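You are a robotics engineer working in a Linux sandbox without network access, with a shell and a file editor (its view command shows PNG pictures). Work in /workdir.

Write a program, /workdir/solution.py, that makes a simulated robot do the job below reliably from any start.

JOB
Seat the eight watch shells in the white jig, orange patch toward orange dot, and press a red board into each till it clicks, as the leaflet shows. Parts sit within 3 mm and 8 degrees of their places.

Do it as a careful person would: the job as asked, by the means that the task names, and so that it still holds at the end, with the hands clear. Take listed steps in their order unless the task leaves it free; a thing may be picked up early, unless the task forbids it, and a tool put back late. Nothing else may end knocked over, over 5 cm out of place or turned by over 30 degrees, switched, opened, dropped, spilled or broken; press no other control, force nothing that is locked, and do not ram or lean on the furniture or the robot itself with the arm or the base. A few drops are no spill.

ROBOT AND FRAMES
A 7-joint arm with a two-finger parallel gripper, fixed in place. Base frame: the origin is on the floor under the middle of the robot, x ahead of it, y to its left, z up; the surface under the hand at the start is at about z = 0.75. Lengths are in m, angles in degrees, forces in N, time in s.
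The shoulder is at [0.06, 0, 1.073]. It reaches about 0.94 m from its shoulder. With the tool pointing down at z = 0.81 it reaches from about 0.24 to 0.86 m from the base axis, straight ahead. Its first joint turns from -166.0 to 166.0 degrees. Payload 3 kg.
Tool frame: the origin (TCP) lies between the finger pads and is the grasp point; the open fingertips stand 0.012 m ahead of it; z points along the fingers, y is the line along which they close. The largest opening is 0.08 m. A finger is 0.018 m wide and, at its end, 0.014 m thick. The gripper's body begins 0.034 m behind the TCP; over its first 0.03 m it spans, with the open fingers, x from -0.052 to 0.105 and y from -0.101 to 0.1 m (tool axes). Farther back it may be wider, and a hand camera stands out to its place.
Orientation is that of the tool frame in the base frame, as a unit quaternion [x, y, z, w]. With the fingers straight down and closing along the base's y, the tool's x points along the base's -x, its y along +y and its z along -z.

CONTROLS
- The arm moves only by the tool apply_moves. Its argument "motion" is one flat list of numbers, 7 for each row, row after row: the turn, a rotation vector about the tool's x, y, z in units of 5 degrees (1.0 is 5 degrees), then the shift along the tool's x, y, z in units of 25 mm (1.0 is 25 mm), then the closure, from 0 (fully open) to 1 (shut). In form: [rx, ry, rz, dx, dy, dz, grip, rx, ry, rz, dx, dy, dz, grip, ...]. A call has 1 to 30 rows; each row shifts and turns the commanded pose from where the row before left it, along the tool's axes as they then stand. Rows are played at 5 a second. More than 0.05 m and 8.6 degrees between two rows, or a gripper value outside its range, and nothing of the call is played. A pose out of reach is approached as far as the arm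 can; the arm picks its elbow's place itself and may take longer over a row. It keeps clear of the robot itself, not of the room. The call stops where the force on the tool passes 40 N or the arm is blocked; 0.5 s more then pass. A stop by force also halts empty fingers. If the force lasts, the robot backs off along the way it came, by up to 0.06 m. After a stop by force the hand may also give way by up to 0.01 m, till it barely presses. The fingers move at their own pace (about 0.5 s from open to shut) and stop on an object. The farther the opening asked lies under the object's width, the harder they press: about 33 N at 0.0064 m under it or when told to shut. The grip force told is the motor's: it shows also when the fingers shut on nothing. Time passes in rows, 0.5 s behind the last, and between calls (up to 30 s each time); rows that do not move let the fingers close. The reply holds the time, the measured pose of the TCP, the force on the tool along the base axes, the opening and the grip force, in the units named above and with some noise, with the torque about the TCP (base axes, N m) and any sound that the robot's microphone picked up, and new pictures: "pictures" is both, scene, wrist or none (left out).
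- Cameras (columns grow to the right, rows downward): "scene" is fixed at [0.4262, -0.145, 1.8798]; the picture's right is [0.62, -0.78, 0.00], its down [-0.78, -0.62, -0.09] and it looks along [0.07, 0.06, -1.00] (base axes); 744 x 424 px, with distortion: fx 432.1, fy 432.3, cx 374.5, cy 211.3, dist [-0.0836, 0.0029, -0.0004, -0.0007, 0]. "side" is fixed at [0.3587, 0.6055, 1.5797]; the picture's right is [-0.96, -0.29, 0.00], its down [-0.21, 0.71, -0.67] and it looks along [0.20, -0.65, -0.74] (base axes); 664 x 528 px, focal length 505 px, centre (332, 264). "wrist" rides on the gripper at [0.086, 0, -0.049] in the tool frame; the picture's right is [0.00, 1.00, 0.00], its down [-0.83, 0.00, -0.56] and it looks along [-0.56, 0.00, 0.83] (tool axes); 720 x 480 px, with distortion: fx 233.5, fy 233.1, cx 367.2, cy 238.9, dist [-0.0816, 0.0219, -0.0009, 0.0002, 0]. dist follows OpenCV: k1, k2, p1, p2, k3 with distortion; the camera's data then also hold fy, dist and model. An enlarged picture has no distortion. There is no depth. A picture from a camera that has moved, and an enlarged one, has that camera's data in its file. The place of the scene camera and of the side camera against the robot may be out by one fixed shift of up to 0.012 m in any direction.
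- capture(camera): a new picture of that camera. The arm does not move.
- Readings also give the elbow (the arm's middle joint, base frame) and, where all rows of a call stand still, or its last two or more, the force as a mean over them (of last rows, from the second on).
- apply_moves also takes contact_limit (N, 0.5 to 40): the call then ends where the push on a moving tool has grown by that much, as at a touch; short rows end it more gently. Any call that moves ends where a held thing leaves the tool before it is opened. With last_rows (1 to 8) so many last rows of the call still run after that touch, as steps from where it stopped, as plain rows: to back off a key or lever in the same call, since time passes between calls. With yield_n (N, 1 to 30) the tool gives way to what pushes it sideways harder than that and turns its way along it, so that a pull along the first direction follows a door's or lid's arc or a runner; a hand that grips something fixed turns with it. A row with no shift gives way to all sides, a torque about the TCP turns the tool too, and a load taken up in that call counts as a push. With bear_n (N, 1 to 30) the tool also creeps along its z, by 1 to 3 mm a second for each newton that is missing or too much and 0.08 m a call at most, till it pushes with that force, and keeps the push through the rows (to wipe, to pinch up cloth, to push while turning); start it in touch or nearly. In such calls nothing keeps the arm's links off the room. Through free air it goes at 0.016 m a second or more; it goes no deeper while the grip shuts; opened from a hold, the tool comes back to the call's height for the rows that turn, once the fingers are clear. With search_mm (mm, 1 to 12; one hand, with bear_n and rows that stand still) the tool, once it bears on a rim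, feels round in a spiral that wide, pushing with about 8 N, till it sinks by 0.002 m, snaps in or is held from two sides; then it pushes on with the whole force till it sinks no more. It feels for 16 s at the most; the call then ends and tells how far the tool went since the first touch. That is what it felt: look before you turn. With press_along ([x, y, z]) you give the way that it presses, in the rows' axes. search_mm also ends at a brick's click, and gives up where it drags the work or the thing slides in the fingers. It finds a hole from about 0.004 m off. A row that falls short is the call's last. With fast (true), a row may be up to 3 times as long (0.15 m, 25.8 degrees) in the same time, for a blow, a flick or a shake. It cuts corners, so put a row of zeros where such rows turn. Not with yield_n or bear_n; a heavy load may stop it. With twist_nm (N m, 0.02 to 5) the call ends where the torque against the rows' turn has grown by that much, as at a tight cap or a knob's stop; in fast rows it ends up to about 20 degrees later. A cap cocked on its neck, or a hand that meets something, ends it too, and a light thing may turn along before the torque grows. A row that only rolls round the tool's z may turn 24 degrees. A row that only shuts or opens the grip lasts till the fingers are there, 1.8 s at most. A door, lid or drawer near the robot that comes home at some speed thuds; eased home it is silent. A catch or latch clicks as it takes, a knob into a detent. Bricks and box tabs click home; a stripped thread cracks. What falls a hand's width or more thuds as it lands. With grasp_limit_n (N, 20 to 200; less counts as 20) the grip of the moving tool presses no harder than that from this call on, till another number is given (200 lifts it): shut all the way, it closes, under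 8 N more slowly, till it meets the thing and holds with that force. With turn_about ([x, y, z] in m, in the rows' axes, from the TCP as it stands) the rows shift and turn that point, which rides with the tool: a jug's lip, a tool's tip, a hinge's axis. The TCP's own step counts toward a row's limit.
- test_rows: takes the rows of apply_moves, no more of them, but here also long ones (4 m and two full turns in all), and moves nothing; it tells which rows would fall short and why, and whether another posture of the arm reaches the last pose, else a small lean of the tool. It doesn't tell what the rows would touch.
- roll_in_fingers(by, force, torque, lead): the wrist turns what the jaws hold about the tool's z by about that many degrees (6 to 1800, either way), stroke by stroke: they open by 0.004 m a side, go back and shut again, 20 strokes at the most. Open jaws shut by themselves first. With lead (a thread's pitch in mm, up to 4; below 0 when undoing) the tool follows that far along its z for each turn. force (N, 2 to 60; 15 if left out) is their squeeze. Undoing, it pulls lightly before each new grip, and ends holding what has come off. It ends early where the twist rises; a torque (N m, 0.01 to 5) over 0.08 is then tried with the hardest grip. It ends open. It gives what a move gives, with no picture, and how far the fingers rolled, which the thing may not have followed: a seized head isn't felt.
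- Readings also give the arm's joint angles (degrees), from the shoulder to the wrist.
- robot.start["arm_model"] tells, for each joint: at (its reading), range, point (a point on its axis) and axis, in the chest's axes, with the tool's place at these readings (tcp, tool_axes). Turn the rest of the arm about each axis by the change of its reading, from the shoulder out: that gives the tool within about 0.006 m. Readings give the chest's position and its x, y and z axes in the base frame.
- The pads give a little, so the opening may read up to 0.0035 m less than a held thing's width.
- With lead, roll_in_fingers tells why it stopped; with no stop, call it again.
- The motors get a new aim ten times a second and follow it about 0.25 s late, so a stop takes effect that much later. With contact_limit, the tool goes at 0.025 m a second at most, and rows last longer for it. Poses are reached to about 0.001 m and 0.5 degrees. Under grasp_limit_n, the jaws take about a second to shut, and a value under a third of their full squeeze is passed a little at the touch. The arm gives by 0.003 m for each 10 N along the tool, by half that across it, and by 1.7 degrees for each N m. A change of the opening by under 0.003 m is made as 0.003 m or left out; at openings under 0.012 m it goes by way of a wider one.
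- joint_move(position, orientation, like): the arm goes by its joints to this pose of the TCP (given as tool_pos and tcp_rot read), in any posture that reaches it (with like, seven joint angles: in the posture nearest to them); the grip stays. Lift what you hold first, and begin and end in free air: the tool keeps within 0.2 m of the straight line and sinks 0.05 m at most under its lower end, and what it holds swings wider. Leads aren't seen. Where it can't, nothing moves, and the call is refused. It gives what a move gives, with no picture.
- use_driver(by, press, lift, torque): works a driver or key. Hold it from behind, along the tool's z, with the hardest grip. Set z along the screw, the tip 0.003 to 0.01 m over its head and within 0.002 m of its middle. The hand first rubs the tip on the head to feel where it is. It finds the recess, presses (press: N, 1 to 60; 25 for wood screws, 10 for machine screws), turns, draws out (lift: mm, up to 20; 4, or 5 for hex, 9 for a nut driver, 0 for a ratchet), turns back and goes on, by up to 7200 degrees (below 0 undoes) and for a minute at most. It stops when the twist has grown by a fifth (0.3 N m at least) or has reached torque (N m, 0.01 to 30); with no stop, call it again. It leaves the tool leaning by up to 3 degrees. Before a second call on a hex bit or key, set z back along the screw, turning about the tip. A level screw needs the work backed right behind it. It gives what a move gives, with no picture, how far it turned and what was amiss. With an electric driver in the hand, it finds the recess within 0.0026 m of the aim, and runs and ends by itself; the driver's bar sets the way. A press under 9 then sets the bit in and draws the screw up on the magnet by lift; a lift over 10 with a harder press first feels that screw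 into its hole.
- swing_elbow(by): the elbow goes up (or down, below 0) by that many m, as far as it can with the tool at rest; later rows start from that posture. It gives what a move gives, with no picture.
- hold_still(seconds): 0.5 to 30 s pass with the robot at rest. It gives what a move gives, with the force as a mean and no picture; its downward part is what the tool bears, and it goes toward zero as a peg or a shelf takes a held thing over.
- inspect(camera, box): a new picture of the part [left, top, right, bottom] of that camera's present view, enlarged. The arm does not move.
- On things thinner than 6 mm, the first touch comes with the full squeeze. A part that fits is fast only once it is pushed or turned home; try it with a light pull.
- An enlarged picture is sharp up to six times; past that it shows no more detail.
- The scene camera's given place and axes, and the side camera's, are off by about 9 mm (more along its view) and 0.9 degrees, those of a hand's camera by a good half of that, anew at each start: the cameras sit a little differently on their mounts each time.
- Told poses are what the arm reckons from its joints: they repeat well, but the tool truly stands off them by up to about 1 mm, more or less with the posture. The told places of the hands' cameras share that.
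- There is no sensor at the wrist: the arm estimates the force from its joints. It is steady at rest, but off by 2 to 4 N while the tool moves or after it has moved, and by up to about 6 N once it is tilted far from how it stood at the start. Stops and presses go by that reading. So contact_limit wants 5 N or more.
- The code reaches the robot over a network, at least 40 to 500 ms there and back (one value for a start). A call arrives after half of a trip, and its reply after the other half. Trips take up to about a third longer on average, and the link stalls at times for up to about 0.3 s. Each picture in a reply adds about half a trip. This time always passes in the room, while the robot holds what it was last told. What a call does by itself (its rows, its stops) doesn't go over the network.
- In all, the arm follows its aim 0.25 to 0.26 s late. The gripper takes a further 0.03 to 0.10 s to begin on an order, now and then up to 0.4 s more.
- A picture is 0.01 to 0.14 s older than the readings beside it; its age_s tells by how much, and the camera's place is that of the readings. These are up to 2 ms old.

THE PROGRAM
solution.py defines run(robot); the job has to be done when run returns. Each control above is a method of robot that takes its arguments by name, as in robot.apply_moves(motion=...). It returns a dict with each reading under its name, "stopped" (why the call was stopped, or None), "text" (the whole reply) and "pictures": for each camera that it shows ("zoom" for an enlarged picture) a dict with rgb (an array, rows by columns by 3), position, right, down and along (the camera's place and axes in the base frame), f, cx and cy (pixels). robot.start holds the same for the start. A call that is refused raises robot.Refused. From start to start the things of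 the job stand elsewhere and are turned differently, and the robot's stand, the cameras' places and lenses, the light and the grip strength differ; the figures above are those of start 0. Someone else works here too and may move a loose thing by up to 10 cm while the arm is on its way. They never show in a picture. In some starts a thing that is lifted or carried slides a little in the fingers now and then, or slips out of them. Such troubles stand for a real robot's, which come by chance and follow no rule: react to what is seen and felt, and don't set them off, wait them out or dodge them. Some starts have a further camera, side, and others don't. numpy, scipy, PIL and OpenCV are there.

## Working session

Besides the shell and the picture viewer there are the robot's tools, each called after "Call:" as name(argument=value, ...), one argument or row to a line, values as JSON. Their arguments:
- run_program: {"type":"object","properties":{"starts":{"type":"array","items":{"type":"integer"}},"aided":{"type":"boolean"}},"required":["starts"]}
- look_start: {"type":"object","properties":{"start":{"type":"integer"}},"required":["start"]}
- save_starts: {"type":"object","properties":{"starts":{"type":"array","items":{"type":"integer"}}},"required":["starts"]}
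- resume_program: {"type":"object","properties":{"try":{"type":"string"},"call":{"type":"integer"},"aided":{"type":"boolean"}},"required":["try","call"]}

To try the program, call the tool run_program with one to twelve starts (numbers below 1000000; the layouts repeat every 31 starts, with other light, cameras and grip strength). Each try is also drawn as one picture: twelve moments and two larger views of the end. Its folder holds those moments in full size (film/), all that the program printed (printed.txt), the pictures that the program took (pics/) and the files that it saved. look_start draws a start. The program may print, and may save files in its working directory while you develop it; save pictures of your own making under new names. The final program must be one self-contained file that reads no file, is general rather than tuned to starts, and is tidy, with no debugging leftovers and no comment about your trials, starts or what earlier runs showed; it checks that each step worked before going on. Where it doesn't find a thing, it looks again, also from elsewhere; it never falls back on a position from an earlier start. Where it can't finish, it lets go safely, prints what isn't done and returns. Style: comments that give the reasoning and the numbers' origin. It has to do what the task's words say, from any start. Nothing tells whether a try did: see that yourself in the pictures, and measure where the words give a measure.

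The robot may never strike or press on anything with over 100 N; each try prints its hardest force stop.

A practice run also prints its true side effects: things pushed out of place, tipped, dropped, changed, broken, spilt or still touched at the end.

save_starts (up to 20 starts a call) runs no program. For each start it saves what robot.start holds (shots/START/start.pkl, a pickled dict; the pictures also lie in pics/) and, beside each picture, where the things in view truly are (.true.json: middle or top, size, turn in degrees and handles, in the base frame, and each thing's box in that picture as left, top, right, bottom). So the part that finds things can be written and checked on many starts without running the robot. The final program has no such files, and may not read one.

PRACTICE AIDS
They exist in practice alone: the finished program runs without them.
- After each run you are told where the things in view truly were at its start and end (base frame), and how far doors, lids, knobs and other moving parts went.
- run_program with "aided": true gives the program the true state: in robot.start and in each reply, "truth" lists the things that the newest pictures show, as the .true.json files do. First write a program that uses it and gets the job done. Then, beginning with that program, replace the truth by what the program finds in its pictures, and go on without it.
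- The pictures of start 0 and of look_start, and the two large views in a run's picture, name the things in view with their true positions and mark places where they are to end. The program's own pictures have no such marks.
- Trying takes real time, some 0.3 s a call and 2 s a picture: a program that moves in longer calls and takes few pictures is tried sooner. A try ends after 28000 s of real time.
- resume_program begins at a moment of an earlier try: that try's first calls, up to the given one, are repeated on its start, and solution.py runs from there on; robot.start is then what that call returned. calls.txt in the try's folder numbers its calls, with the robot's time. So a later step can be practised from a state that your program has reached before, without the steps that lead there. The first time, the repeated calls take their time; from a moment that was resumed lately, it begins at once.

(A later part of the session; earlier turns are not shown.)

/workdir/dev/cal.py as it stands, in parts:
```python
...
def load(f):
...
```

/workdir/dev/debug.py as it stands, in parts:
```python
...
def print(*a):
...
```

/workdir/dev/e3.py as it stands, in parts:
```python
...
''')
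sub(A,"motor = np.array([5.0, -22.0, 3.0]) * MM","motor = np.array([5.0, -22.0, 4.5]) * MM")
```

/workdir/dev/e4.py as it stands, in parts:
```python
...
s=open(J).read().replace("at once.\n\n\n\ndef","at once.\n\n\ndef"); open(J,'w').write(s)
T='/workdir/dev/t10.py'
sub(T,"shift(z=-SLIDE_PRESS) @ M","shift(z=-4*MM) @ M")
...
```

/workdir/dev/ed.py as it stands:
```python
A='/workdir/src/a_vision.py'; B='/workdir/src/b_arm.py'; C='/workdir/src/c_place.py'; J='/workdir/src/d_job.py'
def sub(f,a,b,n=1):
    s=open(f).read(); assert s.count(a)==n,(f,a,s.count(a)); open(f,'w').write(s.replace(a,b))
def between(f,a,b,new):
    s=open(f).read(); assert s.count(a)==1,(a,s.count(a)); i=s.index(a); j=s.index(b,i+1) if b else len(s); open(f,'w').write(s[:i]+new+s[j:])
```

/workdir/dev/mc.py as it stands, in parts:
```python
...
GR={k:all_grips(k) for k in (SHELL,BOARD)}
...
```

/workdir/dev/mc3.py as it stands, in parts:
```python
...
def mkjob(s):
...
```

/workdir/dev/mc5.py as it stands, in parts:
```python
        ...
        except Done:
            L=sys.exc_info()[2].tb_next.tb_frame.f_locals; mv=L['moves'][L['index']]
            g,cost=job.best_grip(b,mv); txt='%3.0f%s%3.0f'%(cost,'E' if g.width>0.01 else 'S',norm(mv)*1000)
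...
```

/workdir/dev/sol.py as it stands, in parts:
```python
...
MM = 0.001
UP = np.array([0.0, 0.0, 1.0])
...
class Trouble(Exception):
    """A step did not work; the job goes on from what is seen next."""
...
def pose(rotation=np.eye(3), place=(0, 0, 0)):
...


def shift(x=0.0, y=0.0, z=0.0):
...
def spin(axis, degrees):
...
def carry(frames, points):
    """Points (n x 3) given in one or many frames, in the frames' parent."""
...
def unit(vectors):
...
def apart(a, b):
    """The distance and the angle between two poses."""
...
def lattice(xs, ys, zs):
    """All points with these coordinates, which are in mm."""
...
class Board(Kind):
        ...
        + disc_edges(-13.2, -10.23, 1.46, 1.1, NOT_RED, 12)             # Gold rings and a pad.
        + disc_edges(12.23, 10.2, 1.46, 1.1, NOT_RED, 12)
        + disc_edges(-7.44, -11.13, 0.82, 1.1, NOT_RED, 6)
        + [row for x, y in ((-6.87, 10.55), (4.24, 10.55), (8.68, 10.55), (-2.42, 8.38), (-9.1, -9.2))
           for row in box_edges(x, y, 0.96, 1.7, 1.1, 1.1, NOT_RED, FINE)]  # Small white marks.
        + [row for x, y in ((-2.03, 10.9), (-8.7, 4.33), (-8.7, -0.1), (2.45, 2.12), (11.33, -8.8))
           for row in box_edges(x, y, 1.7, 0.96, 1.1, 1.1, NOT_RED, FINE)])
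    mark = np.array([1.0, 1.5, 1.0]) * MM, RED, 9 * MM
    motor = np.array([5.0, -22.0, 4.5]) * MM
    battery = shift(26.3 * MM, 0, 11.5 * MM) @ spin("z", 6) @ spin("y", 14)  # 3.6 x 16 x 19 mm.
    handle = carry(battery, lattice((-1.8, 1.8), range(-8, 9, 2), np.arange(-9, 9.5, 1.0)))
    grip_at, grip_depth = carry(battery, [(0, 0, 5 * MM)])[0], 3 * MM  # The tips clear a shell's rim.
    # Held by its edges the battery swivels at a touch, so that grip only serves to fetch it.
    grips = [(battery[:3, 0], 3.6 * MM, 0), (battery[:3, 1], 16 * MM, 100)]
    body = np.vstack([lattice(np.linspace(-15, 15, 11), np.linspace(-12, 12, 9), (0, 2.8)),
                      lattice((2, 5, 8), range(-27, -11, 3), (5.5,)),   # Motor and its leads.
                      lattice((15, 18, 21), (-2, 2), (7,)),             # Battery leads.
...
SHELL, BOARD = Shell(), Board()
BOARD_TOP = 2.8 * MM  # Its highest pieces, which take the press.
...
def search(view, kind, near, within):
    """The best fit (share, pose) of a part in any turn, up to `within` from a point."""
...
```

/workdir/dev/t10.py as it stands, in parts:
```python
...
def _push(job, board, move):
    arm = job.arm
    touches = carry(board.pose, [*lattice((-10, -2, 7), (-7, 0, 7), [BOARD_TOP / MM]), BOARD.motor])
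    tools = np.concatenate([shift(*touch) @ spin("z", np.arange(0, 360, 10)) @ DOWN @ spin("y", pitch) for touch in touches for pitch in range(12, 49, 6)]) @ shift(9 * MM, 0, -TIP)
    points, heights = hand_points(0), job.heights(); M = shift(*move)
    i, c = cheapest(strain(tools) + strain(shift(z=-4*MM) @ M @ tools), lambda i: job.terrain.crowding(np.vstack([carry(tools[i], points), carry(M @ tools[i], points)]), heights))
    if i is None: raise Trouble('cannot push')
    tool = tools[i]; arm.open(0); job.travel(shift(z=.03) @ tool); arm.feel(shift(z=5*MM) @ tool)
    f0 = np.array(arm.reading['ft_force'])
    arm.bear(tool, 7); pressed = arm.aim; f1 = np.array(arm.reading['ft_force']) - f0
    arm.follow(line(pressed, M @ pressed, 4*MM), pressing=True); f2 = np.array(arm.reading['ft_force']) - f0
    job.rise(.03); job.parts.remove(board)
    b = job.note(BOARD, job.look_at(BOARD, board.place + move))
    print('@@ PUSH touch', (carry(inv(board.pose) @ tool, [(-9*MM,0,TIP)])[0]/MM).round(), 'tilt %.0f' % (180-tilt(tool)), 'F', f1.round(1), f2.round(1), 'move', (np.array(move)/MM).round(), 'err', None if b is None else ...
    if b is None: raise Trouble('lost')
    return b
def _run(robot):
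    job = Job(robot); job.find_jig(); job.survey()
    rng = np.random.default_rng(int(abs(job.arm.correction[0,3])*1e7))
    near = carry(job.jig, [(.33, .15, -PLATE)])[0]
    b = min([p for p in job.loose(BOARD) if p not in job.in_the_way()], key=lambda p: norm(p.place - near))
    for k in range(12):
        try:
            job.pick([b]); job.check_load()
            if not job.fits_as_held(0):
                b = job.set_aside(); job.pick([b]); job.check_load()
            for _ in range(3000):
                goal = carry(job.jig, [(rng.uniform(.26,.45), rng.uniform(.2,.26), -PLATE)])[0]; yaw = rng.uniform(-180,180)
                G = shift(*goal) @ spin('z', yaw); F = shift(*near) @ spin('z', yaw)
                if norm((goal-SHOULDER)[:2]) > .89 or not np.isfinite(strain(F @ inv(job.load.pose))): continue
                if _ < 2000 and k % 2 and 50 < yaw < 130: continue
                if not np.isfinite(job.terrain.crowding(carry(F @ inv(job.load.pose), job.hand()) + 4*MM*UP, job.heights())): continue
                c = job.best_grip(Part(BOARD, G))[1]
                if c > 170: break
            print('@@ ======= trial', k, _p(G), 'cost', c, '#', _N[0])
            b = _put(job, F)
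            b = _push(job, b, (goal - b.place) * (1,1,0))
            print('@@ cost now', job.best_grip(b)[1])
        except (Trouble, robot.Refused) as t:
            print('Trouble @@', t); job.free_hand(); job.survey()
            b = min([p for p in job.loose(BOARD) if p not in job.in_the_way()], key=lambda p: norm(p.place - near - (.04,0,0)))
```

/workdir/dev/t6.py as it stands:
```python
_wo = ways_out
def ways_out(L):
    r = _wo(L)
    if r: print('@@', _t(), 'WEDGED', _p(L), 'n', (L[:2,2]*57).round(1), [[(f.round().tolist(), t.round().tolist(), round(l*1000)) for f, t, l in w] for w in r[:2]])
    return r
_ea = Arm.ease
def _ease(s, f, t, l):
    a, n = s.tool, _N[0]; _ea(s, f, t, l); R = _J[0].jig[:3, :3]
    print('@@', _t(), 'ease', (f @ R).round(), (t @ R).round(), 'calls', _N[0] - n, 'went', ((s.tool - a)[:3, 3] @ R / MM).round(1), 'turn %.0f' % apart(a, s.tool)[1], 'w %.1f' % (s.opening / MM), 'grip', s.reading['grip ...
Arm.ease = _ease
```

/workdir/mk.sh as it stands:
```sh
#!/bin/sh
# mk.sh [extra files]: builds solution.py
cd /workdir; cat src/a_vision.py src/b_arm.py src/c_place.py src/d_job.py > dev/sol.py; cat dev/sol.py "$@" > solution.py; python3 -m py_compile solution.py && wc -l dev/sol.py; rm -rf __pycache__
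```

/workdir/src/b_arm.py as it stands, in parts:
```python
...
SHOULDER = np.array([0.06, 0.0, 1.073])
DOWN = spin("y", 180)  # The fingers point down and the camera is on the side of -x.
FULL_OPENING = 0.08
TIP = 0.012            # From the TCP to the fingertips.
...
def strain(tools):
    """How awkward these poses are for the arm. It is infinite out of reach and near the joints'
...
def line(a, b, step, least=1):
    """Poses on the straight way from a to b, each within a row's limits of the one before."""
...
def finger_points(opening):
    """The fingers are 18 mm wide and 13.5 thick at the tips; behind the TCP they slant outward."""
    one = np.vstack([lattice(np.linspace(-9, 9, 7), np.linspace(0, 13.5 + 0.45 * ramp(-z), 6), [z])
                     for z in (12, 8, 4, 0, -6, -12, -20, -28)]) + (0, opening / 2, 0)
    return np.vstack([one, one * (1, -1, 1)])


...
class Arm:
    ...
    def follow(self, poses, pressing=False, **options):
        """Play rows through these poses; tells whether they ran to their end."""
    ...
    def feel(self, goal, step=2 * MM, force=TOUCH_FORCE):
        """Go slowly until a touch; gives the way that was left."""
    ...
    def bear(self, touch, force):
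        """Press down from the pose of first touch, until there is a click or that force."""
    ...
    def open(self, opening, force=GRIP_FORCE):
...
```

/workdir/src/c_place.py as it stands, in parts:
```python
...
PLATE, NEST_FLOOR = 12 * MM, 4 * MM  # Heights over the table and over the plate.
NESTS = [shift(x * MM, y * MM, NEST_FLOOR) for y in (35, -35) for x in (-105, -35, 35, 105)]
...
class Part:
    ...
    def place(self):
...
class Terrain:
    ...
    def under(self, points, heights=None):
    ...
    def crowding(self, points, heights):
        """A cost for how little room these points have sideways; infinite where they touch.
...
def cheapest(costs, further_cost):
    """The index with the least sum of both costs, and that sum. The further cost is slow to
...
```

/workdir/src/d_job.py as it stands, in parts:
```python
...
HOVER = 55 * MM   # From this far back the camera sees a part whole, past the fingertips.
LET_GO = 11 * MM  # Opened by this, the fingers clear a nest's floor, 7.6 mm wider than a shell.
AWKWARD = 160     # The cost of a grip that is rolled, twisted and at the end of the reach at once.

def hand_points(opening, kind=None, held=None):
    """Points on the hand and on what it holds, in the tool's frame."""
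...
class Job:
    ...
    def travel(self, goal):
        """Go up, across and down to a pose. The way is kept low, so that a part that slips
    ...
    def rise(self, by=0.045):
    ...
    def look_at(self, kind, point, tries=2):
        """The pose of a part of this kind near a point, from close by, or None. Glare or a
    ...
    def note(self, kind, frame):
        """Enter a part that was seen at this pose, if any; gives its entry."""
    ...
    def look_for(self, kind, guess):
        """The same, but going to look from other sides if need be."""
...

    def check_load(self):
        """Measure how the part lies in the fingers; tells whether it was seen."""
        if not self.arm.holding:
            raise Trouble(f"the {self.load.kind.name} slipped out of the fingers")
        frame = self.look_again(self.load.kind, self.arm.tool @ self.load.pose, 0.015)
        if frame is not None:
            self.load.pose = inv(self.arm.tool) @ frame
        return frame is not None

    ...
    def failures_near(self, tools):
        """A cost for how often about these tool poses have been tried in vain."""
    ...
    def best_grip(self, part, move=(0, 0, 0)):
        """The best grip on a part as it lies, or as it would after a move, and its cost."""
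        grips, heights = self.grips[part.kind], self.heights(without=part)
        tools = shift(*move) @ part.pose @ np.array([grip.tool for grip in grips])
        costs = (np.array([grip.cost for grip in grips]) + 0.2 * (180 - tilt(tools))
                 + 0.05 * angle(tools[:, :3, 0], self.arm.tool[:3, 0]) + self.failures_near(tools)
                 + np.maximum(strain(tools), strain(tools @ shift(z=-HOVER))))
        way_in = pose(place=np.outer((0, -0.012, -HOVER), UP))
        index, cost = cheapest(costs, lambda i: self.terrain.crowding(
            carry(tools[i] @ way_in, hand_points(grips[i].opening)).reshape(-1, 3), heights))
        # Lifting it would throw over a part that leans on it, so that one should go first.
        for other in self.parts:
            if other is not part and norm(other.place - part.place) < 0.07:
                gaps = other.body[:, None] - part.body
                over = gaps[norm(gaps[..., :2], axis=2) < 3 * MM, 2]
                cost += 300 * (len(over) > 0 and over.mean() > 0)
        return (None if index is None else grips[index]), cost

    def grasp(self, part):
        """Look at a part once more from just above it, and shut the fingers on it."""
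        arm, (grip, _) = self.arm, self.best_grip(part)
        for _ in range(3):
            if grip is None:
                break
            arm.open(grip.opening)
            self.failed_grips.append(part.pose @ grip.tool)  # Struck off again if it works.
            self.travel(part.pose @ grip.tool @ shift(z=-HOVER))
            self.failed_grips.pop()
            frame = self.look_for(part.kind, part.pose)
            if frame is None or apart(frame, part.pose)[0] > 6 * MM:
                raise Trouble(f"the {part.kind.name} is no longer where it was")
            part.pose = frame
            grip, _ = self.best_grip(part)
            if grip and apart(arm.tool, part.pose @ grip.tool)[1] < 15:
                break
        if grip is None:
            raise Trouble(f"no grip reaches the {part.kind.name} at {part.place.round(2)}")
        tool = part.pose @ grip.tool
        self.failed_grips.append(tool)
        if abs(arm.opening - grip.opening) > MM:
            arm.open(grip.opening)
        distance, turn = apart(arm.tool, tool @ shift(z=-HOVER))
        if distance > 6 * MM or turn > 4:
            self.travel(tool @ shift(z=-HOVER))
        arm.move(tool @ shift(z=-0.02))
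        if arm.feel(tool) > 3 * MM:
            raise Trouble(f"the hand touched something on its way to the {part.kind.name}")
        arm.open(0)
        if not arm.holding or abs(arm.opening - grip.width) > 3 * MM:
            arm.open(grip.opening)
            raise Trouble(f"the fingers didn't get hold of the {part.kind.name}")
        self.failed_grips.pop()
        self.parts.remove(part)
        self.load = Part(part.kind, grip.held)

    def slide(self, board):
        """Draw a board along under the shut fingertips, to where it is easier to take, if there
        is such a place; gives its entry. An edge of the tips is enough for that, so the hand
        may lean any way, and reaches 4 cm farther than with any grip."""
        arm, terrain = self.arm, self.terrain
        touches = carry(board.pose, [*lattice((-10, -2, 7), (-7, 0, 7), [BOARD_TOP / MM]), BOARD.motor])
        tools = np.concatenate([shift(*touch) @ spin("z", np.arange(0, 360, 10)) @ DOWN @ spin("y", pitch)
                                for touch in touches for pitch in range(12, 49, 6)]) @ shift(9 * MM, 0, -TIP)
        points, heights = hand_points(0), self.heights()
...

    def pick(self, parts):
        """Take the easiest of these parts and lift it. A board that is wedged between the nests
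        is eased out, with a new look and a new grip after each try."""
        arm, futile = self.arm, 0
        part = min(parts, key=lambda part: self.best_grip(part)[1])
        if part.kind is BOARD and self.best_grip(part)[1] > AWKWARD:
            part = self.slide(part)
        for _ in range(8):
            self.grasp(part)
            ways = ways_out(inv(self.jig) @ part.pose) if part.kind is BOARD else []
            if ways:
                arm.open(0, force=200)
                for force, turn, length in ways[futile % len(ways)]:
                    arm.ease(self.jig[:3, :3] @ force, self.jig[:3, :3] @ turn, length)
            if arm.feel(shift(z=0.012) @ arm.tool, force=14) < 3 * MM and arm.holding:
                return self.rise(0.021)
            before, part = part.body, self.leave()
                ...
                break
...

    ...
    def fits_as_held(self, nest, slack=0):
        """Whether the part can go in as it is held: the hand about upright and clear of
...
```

```bash
cd /workdir/dev && grep -B4 "^Trouble @@ the hand" ../runs/035_start4/log.txt | cut -c1-140; sed -n '436,442p' ../runs/035_start35/readings.txt | cut -c1-130; grep -E "#43[0-9] " ../runs/035_start35/log.txt | cut -c1-140; cat > tb2.py <<'E'
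from sv import *
import re,ast
def tool(run,n):
    L=open(run+'/readings.txt').read().split('\n')
    a=[ast.literal_eval(x) for x in re.findall(r'\[[^\]]*\]',L[n-1])]; w=float(L[n-1].split(']')[3].split()[0])
    return pose(Rotation.from_quat(a[1]).as_matrix(),a[0]),w
if __name__=='__main__':
    run='/workdir/runs/035_start4'; d=pickle.load(open(run+'/survey1.pkl','rb'))
    T,w=tool(run,50); T=inv(d['jig'])@T
    print(w,(T[:3,3]*1000).round(1),T[:3,1].round(2),T[:3,2].round(2))
    print((carry(T,lattice((-9,9),(-w*500-13.5,-w*500,w*500,w*500+13.5),[12]))*1000).round(1).tolist())
    for s in (4,35):
        run='/workdir/runs/035_start%d'%s; L=open(run+'/log.txt').read().split('\n'); last=None
        for i,l in enumerate(L):
            m=re.search(r'look_at board near .*: \[ *([-\d.]+) +([-\d.]+) +([-\d.]+) *\] yaw ([-\d.]+)',l)
            if m: last=shift(*[float(m[k])*MM for k in (1,2,3)])@spin('z',float(m[4]))
            if 'bear @@' in l and not any('PUSH' in x for x in L[i:i+4]):
                n=int(re.search(r'#(\d+)',l)[1]); T,_=tool(run,n); T2,_=tool(run,n+1)
                print(s,n,'edge',(carry(inv(last)@T,lattice([-9],(-13,0,13),[12]))*1000).round().tolist(),'move',((T2-T)[:3,3]@last[:3,:3]*1000).round(),[x[-95:] for x in L[i:i+6] if 'SLID' in x or 'Trouble' in x][0])
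E
python3 tb2.py
```

```text
  86.8 #43    survey SURVEY blue ['[539.4 313.3 749.9] yaw 14.1 tilt 0.0', '[ 536.9 -342.   749.9] yaw 1.1 tilt 0.0'] leaflet [[0.802, 0.211
 103.1 #47    look_again board: [ 625.  -199.1  750. ] yaw 94.6 tilt 0.1 share 0.85 | vs guess [-0.4 -0.4 -0.7] yaw -0.0 tilt 0.6
 109.7 #50    follow stopped=stopped in row 11: the force on the tool changed by as much as was asked; the commanded pose now lies on the ro
 109.7 #50    feel left [-0.   1.2  6.3] F [-0.4, -2.4, 2.2] stopped in row 11: the force on the tool changed by as much as was asked; the c
Trouble @@ the hand touched something on its way to the board
436 apply_moves 2 [0.8272, -0.3001, 0.7741] [0.918, 0.245, 0.3, -0.081] [-0.1, 0.7, 1.5] 0.0 0.1 [-24.6, 69.1, -0.5, 58.4, 48.7, 4
437 apply_moves 5 [0.8266, -0.3003, 0.7661] [0.919, 0.247, 0.296, -0.079] [0.4, 0.0, 1.9] 0.0 0.0 [-24.4, 70.1, -0.7, 57.6, 48.4, 
438 apply_moves 1 [0.8264, -0.3004, 0.7654] [0.919, 0.247, 0.296, -0.079] [0.3, 0.4, 2.9] 0.0 0.2 [-24.4, 70.3, -0.7, 57.5, 48.4, 
439 apply_moves 1 [0.8264, -0.3004, 0.7654] [0.919, 0.247, 0.297, -0.079] [-0.9, 1.1, 5.5] 0.0 0.4 [-24.4, 70.3, -0.7, 57.4, 48.4,
440 apply_moves 1 [0.8264, -0.3004, 0.7654] [0.919, 0.247, 0.297, -0.079] [-2.6, 2.2, 8.6] 0.0 0.2 [-24.5, 70.3, -0.6, 57.4, 48.4,
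441 apply_moves 23 [0.771, -0.3689, 0.7653] [0.917, 0.249, 0.301, -0.08] [4.3, 3.8, 5.9] 0.0 0.1 [-31.7, 66.3, 0.1, 64.1, 50.1, 42
442 apply_moves 4 [0.7708, -0.369, 0.7957] [0.917, 0.252, 0.301, -0.077] [-0.1, -0.2, 1.3] 0.0 0.0 [-31.4, 62.1, -0.4, 67.3, 49.7,
 997.0 #431    look_at board near [ 0.836 -0.299  0.75 ]: [ 833.3 -301.8  750.5] yaw 64.4 tilt 0.1 share 0.83
1022.4 #435    feel left [0.9 0.4 0.9] F [0.0, 0.8, 1.4] 
0.015 [172.9  13.   17.1] [0.95 0.18 0.24] [ 0.24  0.04 -0.97]
[[157.4, 0.9, 0.4], [170.2, 3.3, 3.6], [184.5, 6.1, 7.2], [197.4, 8.5, 10.5], [154.0, 18.5, 0.4], [166.9, 21.0, 3.6], [181.2, 23.7, 7.2], [194.0, 26.2, 10.5]]
4 175 edge [[0.0, 14.0, 2.0], [-10.0, 6.0, 2.0], [-20.0, -2.0, 2.0]] move [-30.  60.  -2.] de @@ SLID [ 839.4 -275.7  750. ] yaw 80.5 tilt 0.1 -> [ 814.3 -284.1  750.3] yaw 79.6 tilt 0.2
4 238 edge [[-7.0, 12.0, 2.0], [-10.0, -0.0, 2.0], [-13.0, -13.0, 2.0]] move [-58.  53.  -0.] de @@ SLID [ 808.  -264.7  749.8] yaw 53.8 tilt 0.2 -> [ 739.2 -287.5  750.4] yaw 36.6 tilt 0.2
4 282 edge [[-1.0, 16.0, 2.0], [-10.0, 7.0, 2.0], [-20.0, -2.0, 2.0]] move [-33.  50.  -2.] de @@ SLID [ 828.3 -264.4  749.5] yaw 87.1 tilt 0.2 -> [ 812.9 -272.9  750.9] yaw 86.9 tilt 0.9
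4 363 edge [[-2.0, 16.0, 2.0], [-11.0, 7.0, 2.0], [-19.0, -3.0, 2.0]] move [-81.  17.  -2.] de @@ SLID [ 860.6 -308.3  750.2] yaw 60.5 tilt 0.3 -> [ 843.1 -328.2  750.3] yaw 60.7 tilt 0.2
4 434 edge [[1.0, 15.0, 2.0], [-10.0, 7.0, 2.0], [-20.0, -1.0, 2.0]] move [-57.  26.  -1.] de @@ SLID [ 849.8 -321.1  749.8] yaw 72.8 tilt 0.1 -> [ 841.2 -331.8  750.4] yaw 78.3 tilt 0.2
4 498 edge [[11.0, 9.0, 2.0], [-2.0, 7.0, 2.0], [-15.0, 5.0, 2.0]] move [-26.  53.  -2.]  @@ SLID [ 861.  -267.4  749.9] yaw 111.4 tilt 0.2 -> [ 859.2 -268.5  750.2] yaw 116.0 tilt 0.4
4 542 edge [[254.0, -388.0, -3.0], [244.0, -396.0, -4.0], [234.0, -404.0, -4.0]] move [-63.  43.   0.]  @@ SLID [ 859.4 -268.4  749.9] yaw 115.6 tilt 0.2 -> [ 812.8 -313.8  750.6] yaw 109.2 tilt 0.2
4 586 edge [[1.0, 12.0, 1.0], [-10.0, 6.0, 1.0], [-22.0, 1.0, 2.0]] move [-14.  69.  -1.] de @@ SLID [ 862.3 -318.   750. ] yaw 83.2 tilt 0.0 -> [ 859.2 -317.6  750.1] yaw 83.3 tilt 0.2
35 95 edge [[2.0, 11.0, 2.0], [-10.0, 6.0, 2.0], [-22.0, 1.0, 2.0]] move [10. 49. -2.] de @@ SLID [ 840.1 -270.9  750.2] yaw 95.4 tilt 0.1 -> [ 814.5 -269.5  750.8] yaw 99.7 tilt 0.3
35 267 edge [[8.0, 15.0, 0.0], [-2.0, 7.0, 0.0], [-12.0, -2.0, 1.0]] move [-64.  31.   0.] de @@ SLID [ 858.4 -320.1  751.2] yaw 70.8 tilt 0.1 -> [ 810.4 -368.4  750.7] yaw 69.7 tilt 0.1
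35 369 edge [[1.0, 12.0, 1.0], [-10.0, 6.0, 1.0], [-22.0, -1.0, 1.0]] move [-11.  71.  -2.] de @@ SLID [ 862.5 -326.3  751.4] yaw 80.3 tilt 0.1 -> [ 861.4 -325.9  751. ] yaw 80.1 tilt 0.0
35 440 edge [[5.0, 18.0, -0.0], [-2.0, 7.0, -0.0], [-9.0, -4.0, -0.0]] move [-86.  20.  -0.] Trouble @@ the board isn't where it was slid to
35 525 edge [[8.0, 15.0, 1.0], [-2.0, 7.0, 1.0], [-12.0, -2.0, 1.0]] move [-86.  35.  -0.] de @@ SLID [ 856.3 -303.2  751.3] yaw 69.0 tilt 0.3 -> [ 793.9 -370.5  750.2] yaw 68.3 tilt 0.1
35 573 edge [[2.0, 4.0, 0.0], [-11.0, 7.0, 0.0], [-24.0, 10.0, 0.0]] move [ 8. 35. -1.]  @@ SLID [ 852.7 -261.1  750.9] yaw 132.6 tilt 0.3 -> [ 827.6 -275.5  750.7] yaw 133.1 tilt 0.2
35 638 edge [[6.0, 17.0, 1.0], [-2.0, 6.0, 1.0], [-10.0, -4.0, 1.0]] move [-47.  43.  -0.] de @@ SLID [ 820.8 -297.6  750.5] yaw 67.5 tilt 0.0 -> [ 763.6 -325.3  751. ] yaw 63.9 tilt 0.4
```

```bash
cd /workdir/dev && cat > e5.py <<'E'
from ed import *
sub(A,"motor = np.array([5.0, -22.0, 4.5]) * MM","motor = np.array([5.0, -22.0, 3.0]) * MM")
sub(B,"13.5 thick at the tips","14 thick at the tips"); sub(B,"np.linspace(0, 13.5 +","np.linspace(0, 14 +")
sub(J,"np.outer((0, -0.012, -HOVER), UP)","np.outer((0, -0.006, -0.012, -HOVER), UP)")
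between(J,"AWKWARD = 160","\n\n","")
s=open(J).read().replace("shell.\n\n\n\ndef","shell.\n\n\ndef"); open(J,'w').write(s)
sub(J,'''            frame = self.look_for(part.kind, part.pose)
            if frame is None or apart(frame, part.pose)[0] > 6 * MM:
                raise Trouble(f"the {part.kind.name} is no longer where it was")
            part.pose = frame
''','''            self.confirm(part)
''')
sub(J,'''    def check_load(self):
''','''    def confirm(self, part):
        """Measure a loose part anew; somebody may have moved it."""
        frame = self.look_for(part.kind, part.pose)
        if frame is None or apart(frame, part.pose)[0] > 6 * MM:
            raise Trouble(f"the {part.kind.name} is no longer where it was")
        part.pose = frame

    def check_load(self):
''')
between(J,"    def slide(self, board):","    def pick(",'''    def best_slide(self, board):
        """The straight move over the table after which a board is easiest to take, or None."""
        terrain, heights = self.terrain, self.heights(without=board)
        spots = carry(self.jig, lattice(range(-480, 481, 15), range(-270, 301, 15), [0]))
        # It may come down from the mat, but not from the jig.
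        spots = spots[abs(terrain.under(spots) - terrain.under(board.place[None])) < 5 * MM]
        moves = (spots - board.place) * (1, 1, 0)
        moves = [move for move in moves[norm(moves, axis=1) < 0.2] if np.isfinite(terrain.crowding(
            np.linspace(board.body, board.body + move, 21)[1:].reshape(-1, 3), heights))]
        index, _ = cheapest([300 * norm(move) for move in moves], lambda i: self.best_grip(board, moves[i])[1])
        return None if index is None else moves[index]

    def slide(self, board):
        """Draw a board that no grip reaches along under the shut fingertips; gives its entry.
        An edge of the tips is enough for that, so the hand may lean any way and reaches farther."""
        arm, terrain, move = self.arm, self.terrain, self.best_slide(board)
        if move is None:
            return board
        touches = carry(board.pose, [*lattice((-9, -2, 6), (-7, 0, 7), [BOARD_TOP / MM]),
                                     BOARD.motor + (0, 5 * MM, 1.5 * MM)])
        edges = np.concatenate([shift(*touch) @ spin("z", np.arange(0, 360, 10)) @ DOWN @ spin("y", pitch)
                                for touch in touches for pitch in range(12, 49, 6)])
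        tools, way = edges @ shift(9 * MM, 0, -TIP), pose(place=np.linspace(0, move, 11))
        points, with_board, without = hand_points(0), self.heights(), self.heights(without=board)
        # The tips creep ahead of the board by some 5 mm, so they should start at its rear.
        costs = (6000 * (edges[:, :3, 3] - board.place) @ unit(move) + self.failures_near(tools)
                 + strain(shift(z=-4 * MM) @ tools) + strain(way[-1] @ tools))
        index, _ = cheapest(costs, lambda i: terrain.crowding(carry(tools[i], points), with_board) / 2
                            + terrain.crowding(carry(way @ tools[i], points).reshape(-1, 3), without))
        if index is None:
            return board
        above = shift(z=0.03) @ tools[index]
        self.failed_grips.append(tools[index])  # That only counts if the board stays here.
        arm.open(FULL_OPENING)
        self.travel(above)
        self.confirm(board)
        arm.open(0)
        self.travel(above)
        if arm.feel(shift(z=5 * MM) @ tools[index]) > 3 * MM:
            raise Trouble("the hand touched something on its way to the board")
        arm.bear(tools[index], 7)  # With less, the tool's scatter would lift the tips now and then.
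        arm.follow(line(arm.aim, way[-1] @ arm.aim, 4 * MM), pressing=True)
        self.rise(0.03)
        self.parts.remove(board)
        for share in (1, 0.6, 0.2):  # It may have stayed behind.
            frame = self.look_at(BOARD, board.place + share * move)
            if frame is not None:
                return self.note(BOARD, frame)
        raise Trouble("the board isn't where it was slid to")

''')
sub(J,'''        if part.kind is BOARD and self.best_grip(part)[1] > AWKWARD:
''','''        misses = sum(apart(failed, part.pose)[0] < 0.045 for failed in self.failed_grips)
        # At 300 a grip is rolled, twisted, cramped and at the end of the reach, all at once.
        if part.kind is BOARD and self.best_grip(part)[1] + 100 * misses > 300:
''')
T='/workdir/dev/t10.py'
sub(T,"if c > 170: break","if c > 400: break")
sub(T,"norm((goal-SHOULDER)[:2]) > .89","norm((goal-SHOULDER)[:2]) > .885")
sub(T,"rng.uniform(.2,.26)","rng.uniform(.2,.28)")
sub(T,"b = _push(job, b, (goal - b.place) * (1,1,0))","b = _push(job, b, (goal - b.place) * (1.03,1.03,0))")
sub(T,", BOARD.motor])",", BOARD.motor + (0, 5 * MM, 1.5 * MM)])")
sub(T,"if _ < 2000 and k % 2 and 50 < yaw < 130: continue","if _ < 2900 and k % 2 and 0 < yaw < 180: continue")
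sub(T,"(.33, .15, -PLATE)","(.33, .13, -PLATE)")
E
python3 e5.py && cd .. && ./mk.sh dev/debug.py dev/t6.py dev/t10.py && cd dev && cat > fh.py <<'E'
from mc3 import *
# fits_as_held with all neighbours present
job=mkjob(1)
class A: tool=job.arm.tool; opening=.003
job.arm=A()
for kind in (SHELL,BOARD):
    gs=sorted(GR[kind],key=lambda g:g.cost)[:12]
    for g in gs:
        out=''
        for n in range(8):
            job.parts=[Part(SHELL,job.jig@NESTS[m],m) for m in range(8) if kind is BOARD or m!=n]+[Part(BOARD,job.jig@NESTS[m]@shift(z=.0043),m) for m in range(n if kind is BOARD else min(n,1))]
            job.load=Part(kind,g.held); A.opening=g.width
            out+='%d'%job.fits_as_held(n)
        print(kind.name,round(g.cost),inv(g.held)[:3,2].round(2),inv(g.held)[:3,0].round(2),out)
E
python3 fh.py; (timeout 500 python3 mc5.py 2>&1 | tail -3)
```

```text
1549 dev/sol.py
shell 0 [-0.  0. -1.] [-1.  0. -0.] 11111111
shell 0 [ 0. -0. -1.] [ 1. -0. -0.] 11111111
shell 2 [-0.1   0.   -0.99] [-0.99  0.    0.1 ] 11111111
shell 2 [ 0.1  -0.   -0.99] [ 0.99 -0.    0.1 ] 11111111
shell 5 [-0.21  0.   -0.98] [-0.98  0.    0.21] 11111111
shell 5 [ 0.21 -0.   -0.98] [ 0.98 -0.    0.21] 11111111
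shell 7 [-0.31  0.   -0.95] [-0.95  0.    0.31] 11111111
shell 7 [ 0.31 -0.   -0.95] [ 0.95 -0.    0.31] 11111111
shell 10 [-0.41  0.   -0.91] [-0.91  0.    0.41] 11111111
shell 10 [ 0.41 -0.   -0.91] [ 0.91 -0.    0.41] 11111111
shell 17 [-0.5   0.   -0.87] [-0.87  0.    0.5 ] 00000000
shell 17 [ 0.5  -0.   -0.87] [ 0.87 -0.    0.5 ] 00000000
board 0 [-0.21 -0.23 -0.95] [ 0.15 -0.97  0.2 ] 11111111
board 2 [-0.23 -0.13 -0.96] [ 0.13 -0.99  0.1 ] 11111111
board 2 [-0.2  -0.33 -0.92] [ 0.17 -0.94  0.3 ] 11111111
board 5 [-0.24 -0.03 -0.97] [ 0.1  -0.99  0.  ] 11111111
board 5 [-0.18 -0.43 -0.89] [ 0.19 -0.9   0.39] 11111111
board 12 [-0.16 -0.52 -0.84] [ 0.21 -0.85  0.49] 00000000
board 22 [-0.13 -0.61 -0.78] [ 0.23 -0.79  0.57] 00000000
board 22 [-0.25  0.08 -0.96] [ 0.08 -0.99 -0.1 ] 11111111
board 30 [-0.26  0.18 -0.95] [-0.05  0.98  0.2 ] 00000000
board 31 [-0.11 -0.68 -0.72] [ 0.24 -0.72  0.65] 00000000
board 32 [-0.25  0.08 -0.96] [-0.08  0.99  0.1 ] 10000000
board 32 [-0.26  0.28 -0.92] [-0.03  0.95  0.3 ] 00000000
    if cost>AWKWARD:
            ^^^^^^^
NameError: name 'AWKWARD' is not defined
```

```bash
cd /workdir/dev && cat > e6.py <<'E'
from ed import *
sub(J,'''        above = shift(z=0.03) @ tools[index]
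        self.failed_grips.append(tools[index])  # That only counts if the board stays here.
        arm.open(FULL_OPENING)
        self.travel(above)
        self.confirm(board)
        arm.open(0)
        self.travel(above)
        if arm.feel(shift(z=5 * MM) @ tools[index]) > 3 * MM:
            raise Trouble("the hand touched something on its way to the board")
        arm.bear(tools[index], 7) ''','''        tool = tools[index]
        self.failed_grips.append(tool)  # That only counts if the board stays here.
        arm.open(0)
        self.travel(tool @ shift(z=-HOVER))
        self.confirm(board)
        self.close_in(shift(z=3 * MM) @ tool, BOARD)
        arm.bear(tool, 7) ''')
sub(J,'''        distance, turn = apart(arm.tool, tool @ shift(z=-HOVER))
        if distance > 6 * MM or turn > 4:
            self.travel(tool @ shift(z=-HOVER))
        arm.move(tool @ shift(z=-0.02))
        if arm.feel(tool) > 3 * MM:
            raise Trouble(f"the hand touched something on its way to the {part.kind.name}")
''','''        self.close_in(tool, part.kind)
''')
sub(J,'''    def grasp(self, part):
''','''    def close_in(self, tool, kind):
        """Come to a pose at a part along the fingers, feeling the last 20 mm of the way."""
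        distance, turn = apart(self.arm.tool, tool @ shift(z=-HOVER))
        if distance > 6 * MM or turn > 4:
            self.travel(tool @ shift(z=-HOVER))
        self.arm.move(tool @ shift(z=-0.02))
        if self.arm.feel(tool) > 3 * MM:
            raise Trouble(f"the hand touched something on its way to the {kind.name}")

    def grasp(self, part):
''')
sub('/workdir/dev/mc5.py',"cost>AWKWARD","cost>300"); sub('/workdir/dev/mc5.py',"mv=L['moves'][L['index']]","mv=L['move']")
E
python3 e6.py && cd .. && ./mk.sh dev/debug.py dev/t6.py dev/t10.py && cd dev && (timeout 500 python3 mc5.py 2>&1 | grep -E "S|E|!|expected|slow")
```

```text
1550 dev/sol.py
slow 15 (np.float64(0.84), np.float64(-0.16)) 8.056841850280762
slow 15 (np.float64(0.84), np.float64(-0.16)) 11.070867538452148
3 [0.91 0.21] r 0.93 271e   | 15S128|inf !  |291e   |274e   
5 [ 0.7 -0.1] r 0.71 inf !  |inf !  |inf !  
5 [ 0.84 -0.44] r 0.95  19S135| 17S100|188e   |inf !  |inf !  |inf !  |inf !  |inf !  |152E 92|169S101
8 [ 0.89 -0.27] r 0.93 157S 97|120S 94| 45S 90| 28S 87|242e   | 31S 74| 45S 80| 74S 88| 78S 94|149S 70|170E 69|202E 66
10 [0.71 0.2 ] r 0.74  16S 48|103e   
12 [ 0.85 -0.32] r 0.91 239E 28|289e   | 56S101|234e   |146S 46|167S 45|209E 71|237E 71
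14 [ 0.7  -0.08] r 0.70 inf !  |inf !  
15 [ 0.84 -0.16] r 0.86 103S102| 56S158|240e   |240e   |199e   
expected infeasible boards in 16 layouts 0.6111111111111112 207.8897454738617
```

Call:
run_program(
  starts=[4,66],
  aided=true,
)

```text
start 4: the program ran to its end; ended at 1625 s after 695 calls; force stops 1, the hardest at 40 N; side effects: none; picture: runs/036_start4/film.png
truly, at the start (base frame, m): bare watch shell middle [0.449, 0.336, 0.759], turned -70.0 degrees; bare watch shell middle [0.465, 0.264, 0.759], turned -77.0 degrees; bare watch shell middle [0.504, 0.348, 0.759], turned 92.0 degrees; bare watch shell middle [0.52, 0.276, 0.759], turned -80.0 degrees; bare watch shell middle [0.559, 0.36, 0.759], turned -88.0 degrees; bare watch shell middle [0.575, 0.288, 0.759], turned 106.0 degrees; bare watch shell middle [0.613, 0.373, 0.759], turned -79.0 degrees; bare watch shell middle [0.629, 0.3, 0.759], turned -68.0 degrees; red watch board middle [0.422, -0.235, 0.762], turned -67.0 degrees; red watch board middle [0.451, -0.448, 0.765], turned 81.0 degrees; red watch board middle [0.41, -0.314, 0.767], turned -132.0 degrees; red watch board middle [0.533, -0.069, 0.773], turned -54.0 degrees; red watch board middle [0.581, -0.468, 0.761], turned -12.0 degrees; red watch board middle [0.529, -0.335, 0.767], turned 19.0 degrees; red watch board middle [0.719, -0.079, 0.761], turned -38.0 degrees; red watch board middle [0.632, -0.191, 0.761], turned 95.0 degrees
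truly, at the end (base frame, m): bare watch shell middle [0.449, 0.336, 0.759], turned -70.0 degrees; bare watch shell middle [0.465, 0.264, 0.759], turned -77.0 degrees; bare watch shell middle [0.504, 0.348, 0.759], turned 92.0 degrees; bare watch shell middle [0.52, 0.276, 0.759], turned -80.0 degrees; bare watch shell middle [0.559, 0.36, 0.759], turned -88.0 degrees; bare watch shell middle [0.575, 0.288, 0.759], turned 106.0 degrees; bare watch shell middle [0.613, 0.373, 0.759], turned -79.0 degrees; bare watch shell middle [0.629, 0.3, 0.759], turned -68.0 degrees; red watch board middle [0.422, -0.235, 0.762], turned -67.0 degrees; red watch board middle [0.451, -0.448, 0.765], turned 81.0 degrees; red watch board middle [0.41, -0.314, 0.767], turned -132.0 degrees; red watch board middle [0.533, -0.069, 0.773], turned -54.0 degrees; red watch board middle [0.581, -0.468, 0.761], turned -12.0 degrees; red watch board middle [0.529, -0.335, 0.767], turned 19.0 degrees; red watch board middle [0.719, -0.079, 0.761], turned -38.0 degrees; red watch board middle [0.746, -0.335, 0.761], turned -4.0 degrees
real 1035 cpu 157 troubles 6

start 66: the program ran to its end; ended at 1613 s after 655 calls; force stops 2, the hardest at 40 N; side effects: none; picture: runs/036_start66/film.png
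truly, at the start (base frame, m): bare watch shell middle [0.449, 0.336, 0.759], turned -70.0 degrees; bare watch shell middle [0.465, 0.264, 0.759], turned -77.0 degrees; bare watch shell middle [0.504, 0.348, 0.759], turned 92.0 degrees; bare watch shell middle [0.52, 0.276, 0.759], turned -80.0 degrees; bare watch shell middle [0.559, 0.36, 0.759], turned -88.0 degrees; bare watch shell middle [0.575, 0.288, 0.759], turned 106.0 degrees; bare watch shell middle [0.613, 0.373, 0.759], turned -79.0 degrees; bare watch shell middle [0.629, 0.3, 0.759], turned -68.0 degrees; red watch board middle [0.422, -0.235, 0.762], turned -67.0 degrees; red watch board middle [0.451, -0.448, 0.765], turned 81.0 degrees; red watch board middle [0.41, -0.314, 0.767], turned -132.0 degrees; red watch board middle [0.533, -0.069, 0.773], turned -54.0 degrees; red watch board middle [0.581, -0.468, 0.761], turned -12.0 degrees; red watch board middle [0.529, -0.335, 0.767], turned 19.0 degrees; red watch board middle [0.719, -0.079, 0.761], turned -38.0 degrees; red watch board middle [0.632, -0.191, 0.761], turned 95.0 degrees
truly, at the end (base frame, m): bare watch shell middle [0.449, 0.336, 0.759], turned -70.0 degrees; bare watch shell middle [0.465, 0.264, 0.759], turned -77.0 degrees; bare watch shell middle [0.504, 0.348, 0.759], turned 92.0 degrees; bare watch shell middle [0.52, 0.276, 0.759], turned -80.0 degrees; bare watch shell middle [0.559, 0.36, 0.759], turned -88.0 degrees; bare watch shell middle [0.575, 0.288, 0.759], turned 106.0 degrees; bare watch shell middle [0.613, 0.373, 0.759], turned -79.0 degrees; bare watch shell middle [0.629, 0.3, 0.759], turned -68.0 degrees; red watch board middle [0.41, -0.243, 0.762], turned -93.0 degrees; red watch board middle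 [0.447, -0.463, 0.765], turned 85.0 degrees; red watch board middle [0.396, -0.332, 0.767], turned -128.0 degrees; red watch board middle [0.533, -0.069, 0.773], turned -54.0 degrees; red watch board middle [0.583, -0.471, 0.761], turned -5.0 degrees; red watch board middle [0.517, -0.344, 0.767], turned 23.0 degrees; red watch board middle [0.719, -0.079, 0.761], turned -38.0 degrees; red watch board middle [0.747, -0.335, 0.761], turned -2.0 degrees
real 981 cpu 128 troubles 6
```

```bash
cd /workdir && for s in 4 66; do echo "#### $s"; grep -B1 -E "SLID" runs/036_start$s/log.txt | grep look_at | cut -c7-60 | tr '\n' ' '; echo; grep -E "SLID|^Trouble|^While|cost now|stopped=[^N]" runs/036_start$s/log.txt | cut -c1-150; done
```

```text
#### 4
 #118    look_at board near [ 0.699 -0.372  0.75 ]: [   #171    look_at board near [ 0.699 -0.298  0.75 ]: [   #281    look_at board near [ 0.744 -0.268  0.75 ]: [   #497    look_at board near [ 0.699 -0.313  0.75 ]: [   #547    look_at board near [ 0.73  -0.268  0.75 ]: [   #632    look_at board near [ 0.789 -0.268  0.75 ]: [  
@@ cost now inf
 263.9 #118    slide @@ SLID [ 821.1 -424.7  750.5] yaw -1.0 tilt 0.5 -> [ 705.9 -375.7  750.2] yaw -1.6 tilt 0.3
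@@ cost now inf
 392.8 #171    slide @@ SLID [ 872.7 -327.7  750.2] yaw -15.2 tilt 0.3 -> [ 708.1 -302.6  750.5] yaw -22.9 tilt 0.4
 452.4 #199    follow stopped=stopped in row 2: the force on the tool passed its limit at 40 N (the readings are from after the stop); the commanded p
Trouble @@ lost
@@ cost now inf
 670.9 #281    slide @@ SLID [ 860.7 -267.4  750.3] yaw 61.2 tilt 0.8 -> [ 754.2 -267.8  750.4] yaw 71.1 tilt 0.2
Trouble @@ cannot push
Trouble @@ the way leads out of reach
Trouble @@ cannot push
@@ cost now 255.7792100816089
1145.5 #497    slide @@ SLID [ 839.4 -281.6  750.3] yaw -5.9 tilt 0.8 -> [ 726.7 -306.5  750.3] yaw -2.3 tilt 0.5
@@ cost now inf
1283.6 #547    slide @@ SLID [ 837.8 -262.   750.3] yaw 54.0 tilt 0.8 -> [ 733.  -266.4  750.4] yaw 52.9 tilt 0.4
1313.7 #558    follow stopped=stopped in row 15: the held thing left the tool; the commanded pose is now the measured one heard=thud F [0.6, 0.1, 1.4]
Trouble @@ stopped in row 15: the held thing left the tool; the commanded pose is now the measured one
@@ cost now inf
1498.8 #632    slide @@ SLID [ 860.7 -270.8  750.2] yaw 95.9 tilt 0.9 -> [ 800.9 -267.4  750.6] yaw 89.0 tilt 0.4
Trouble @@ cannot push
#### 66
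 #403    look_at board near [ 0.804 -0.374  0.75 ]: [   #455    look_at board near [ 0.7   -0.297  0.75 ]: [   #503    look_at board near [ 0.79  -0.313  0.75 ]: [   #555    look_at board near [ 0.7   -0.298  0.75 ]: [  
Trouble @@ cannot push
Trouble @@ the way leads out of reach
Trouble @@ the board is no longer where it was
 463.2 #209    follow stopped=stopped in row 30: the force on the tool passed its limit at 40 N (the readings are from after the stop); the commanded 
@@ cost now 141.21847805602764
 590.6 #260    follow stopped=stopped in row 12: the force on the tool passed its limit at 40 N (the readings are from after the stop); the commanded 
Trouble @@ lost
Trouble @@ cannot push
@@ cost now inf
 953.6 #403    slide @@ SLID [ 867.9 -313.9  750.1] yaw 69.8 tilt 1.4 -> [ 820.2 -365.4  749.7] yaw 61.0 tilt 0.1
@@ cost now inf
1093.5 #455    slide @@ SLID [ 862.7 -319.3  750.1] yaw -11.7 tilt 0.8 -> [ 714.3 -299.4  750.7] yaw -26.9 tilt 0.6
@@ cost now 144.04102492519257
1236.1 #503    slide @@ SLID [ 856.7 -320.3  750.3] yaw 81.3 tilt 2.2 -> [ 800.8 -313.8  750.5] yaw 80.7 tilt 0.1
@@ cost now inf
1381.0 #555    slide @@ SLID [ 867.1 -299.9  750.2] yaw -13.5 tilt 0.9 -> [ 720.7 -304.7  750.7] yaw -22.7 tilt 0.6
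@@ cost now 191.5529599670101
Trouble @@ cannot push
```

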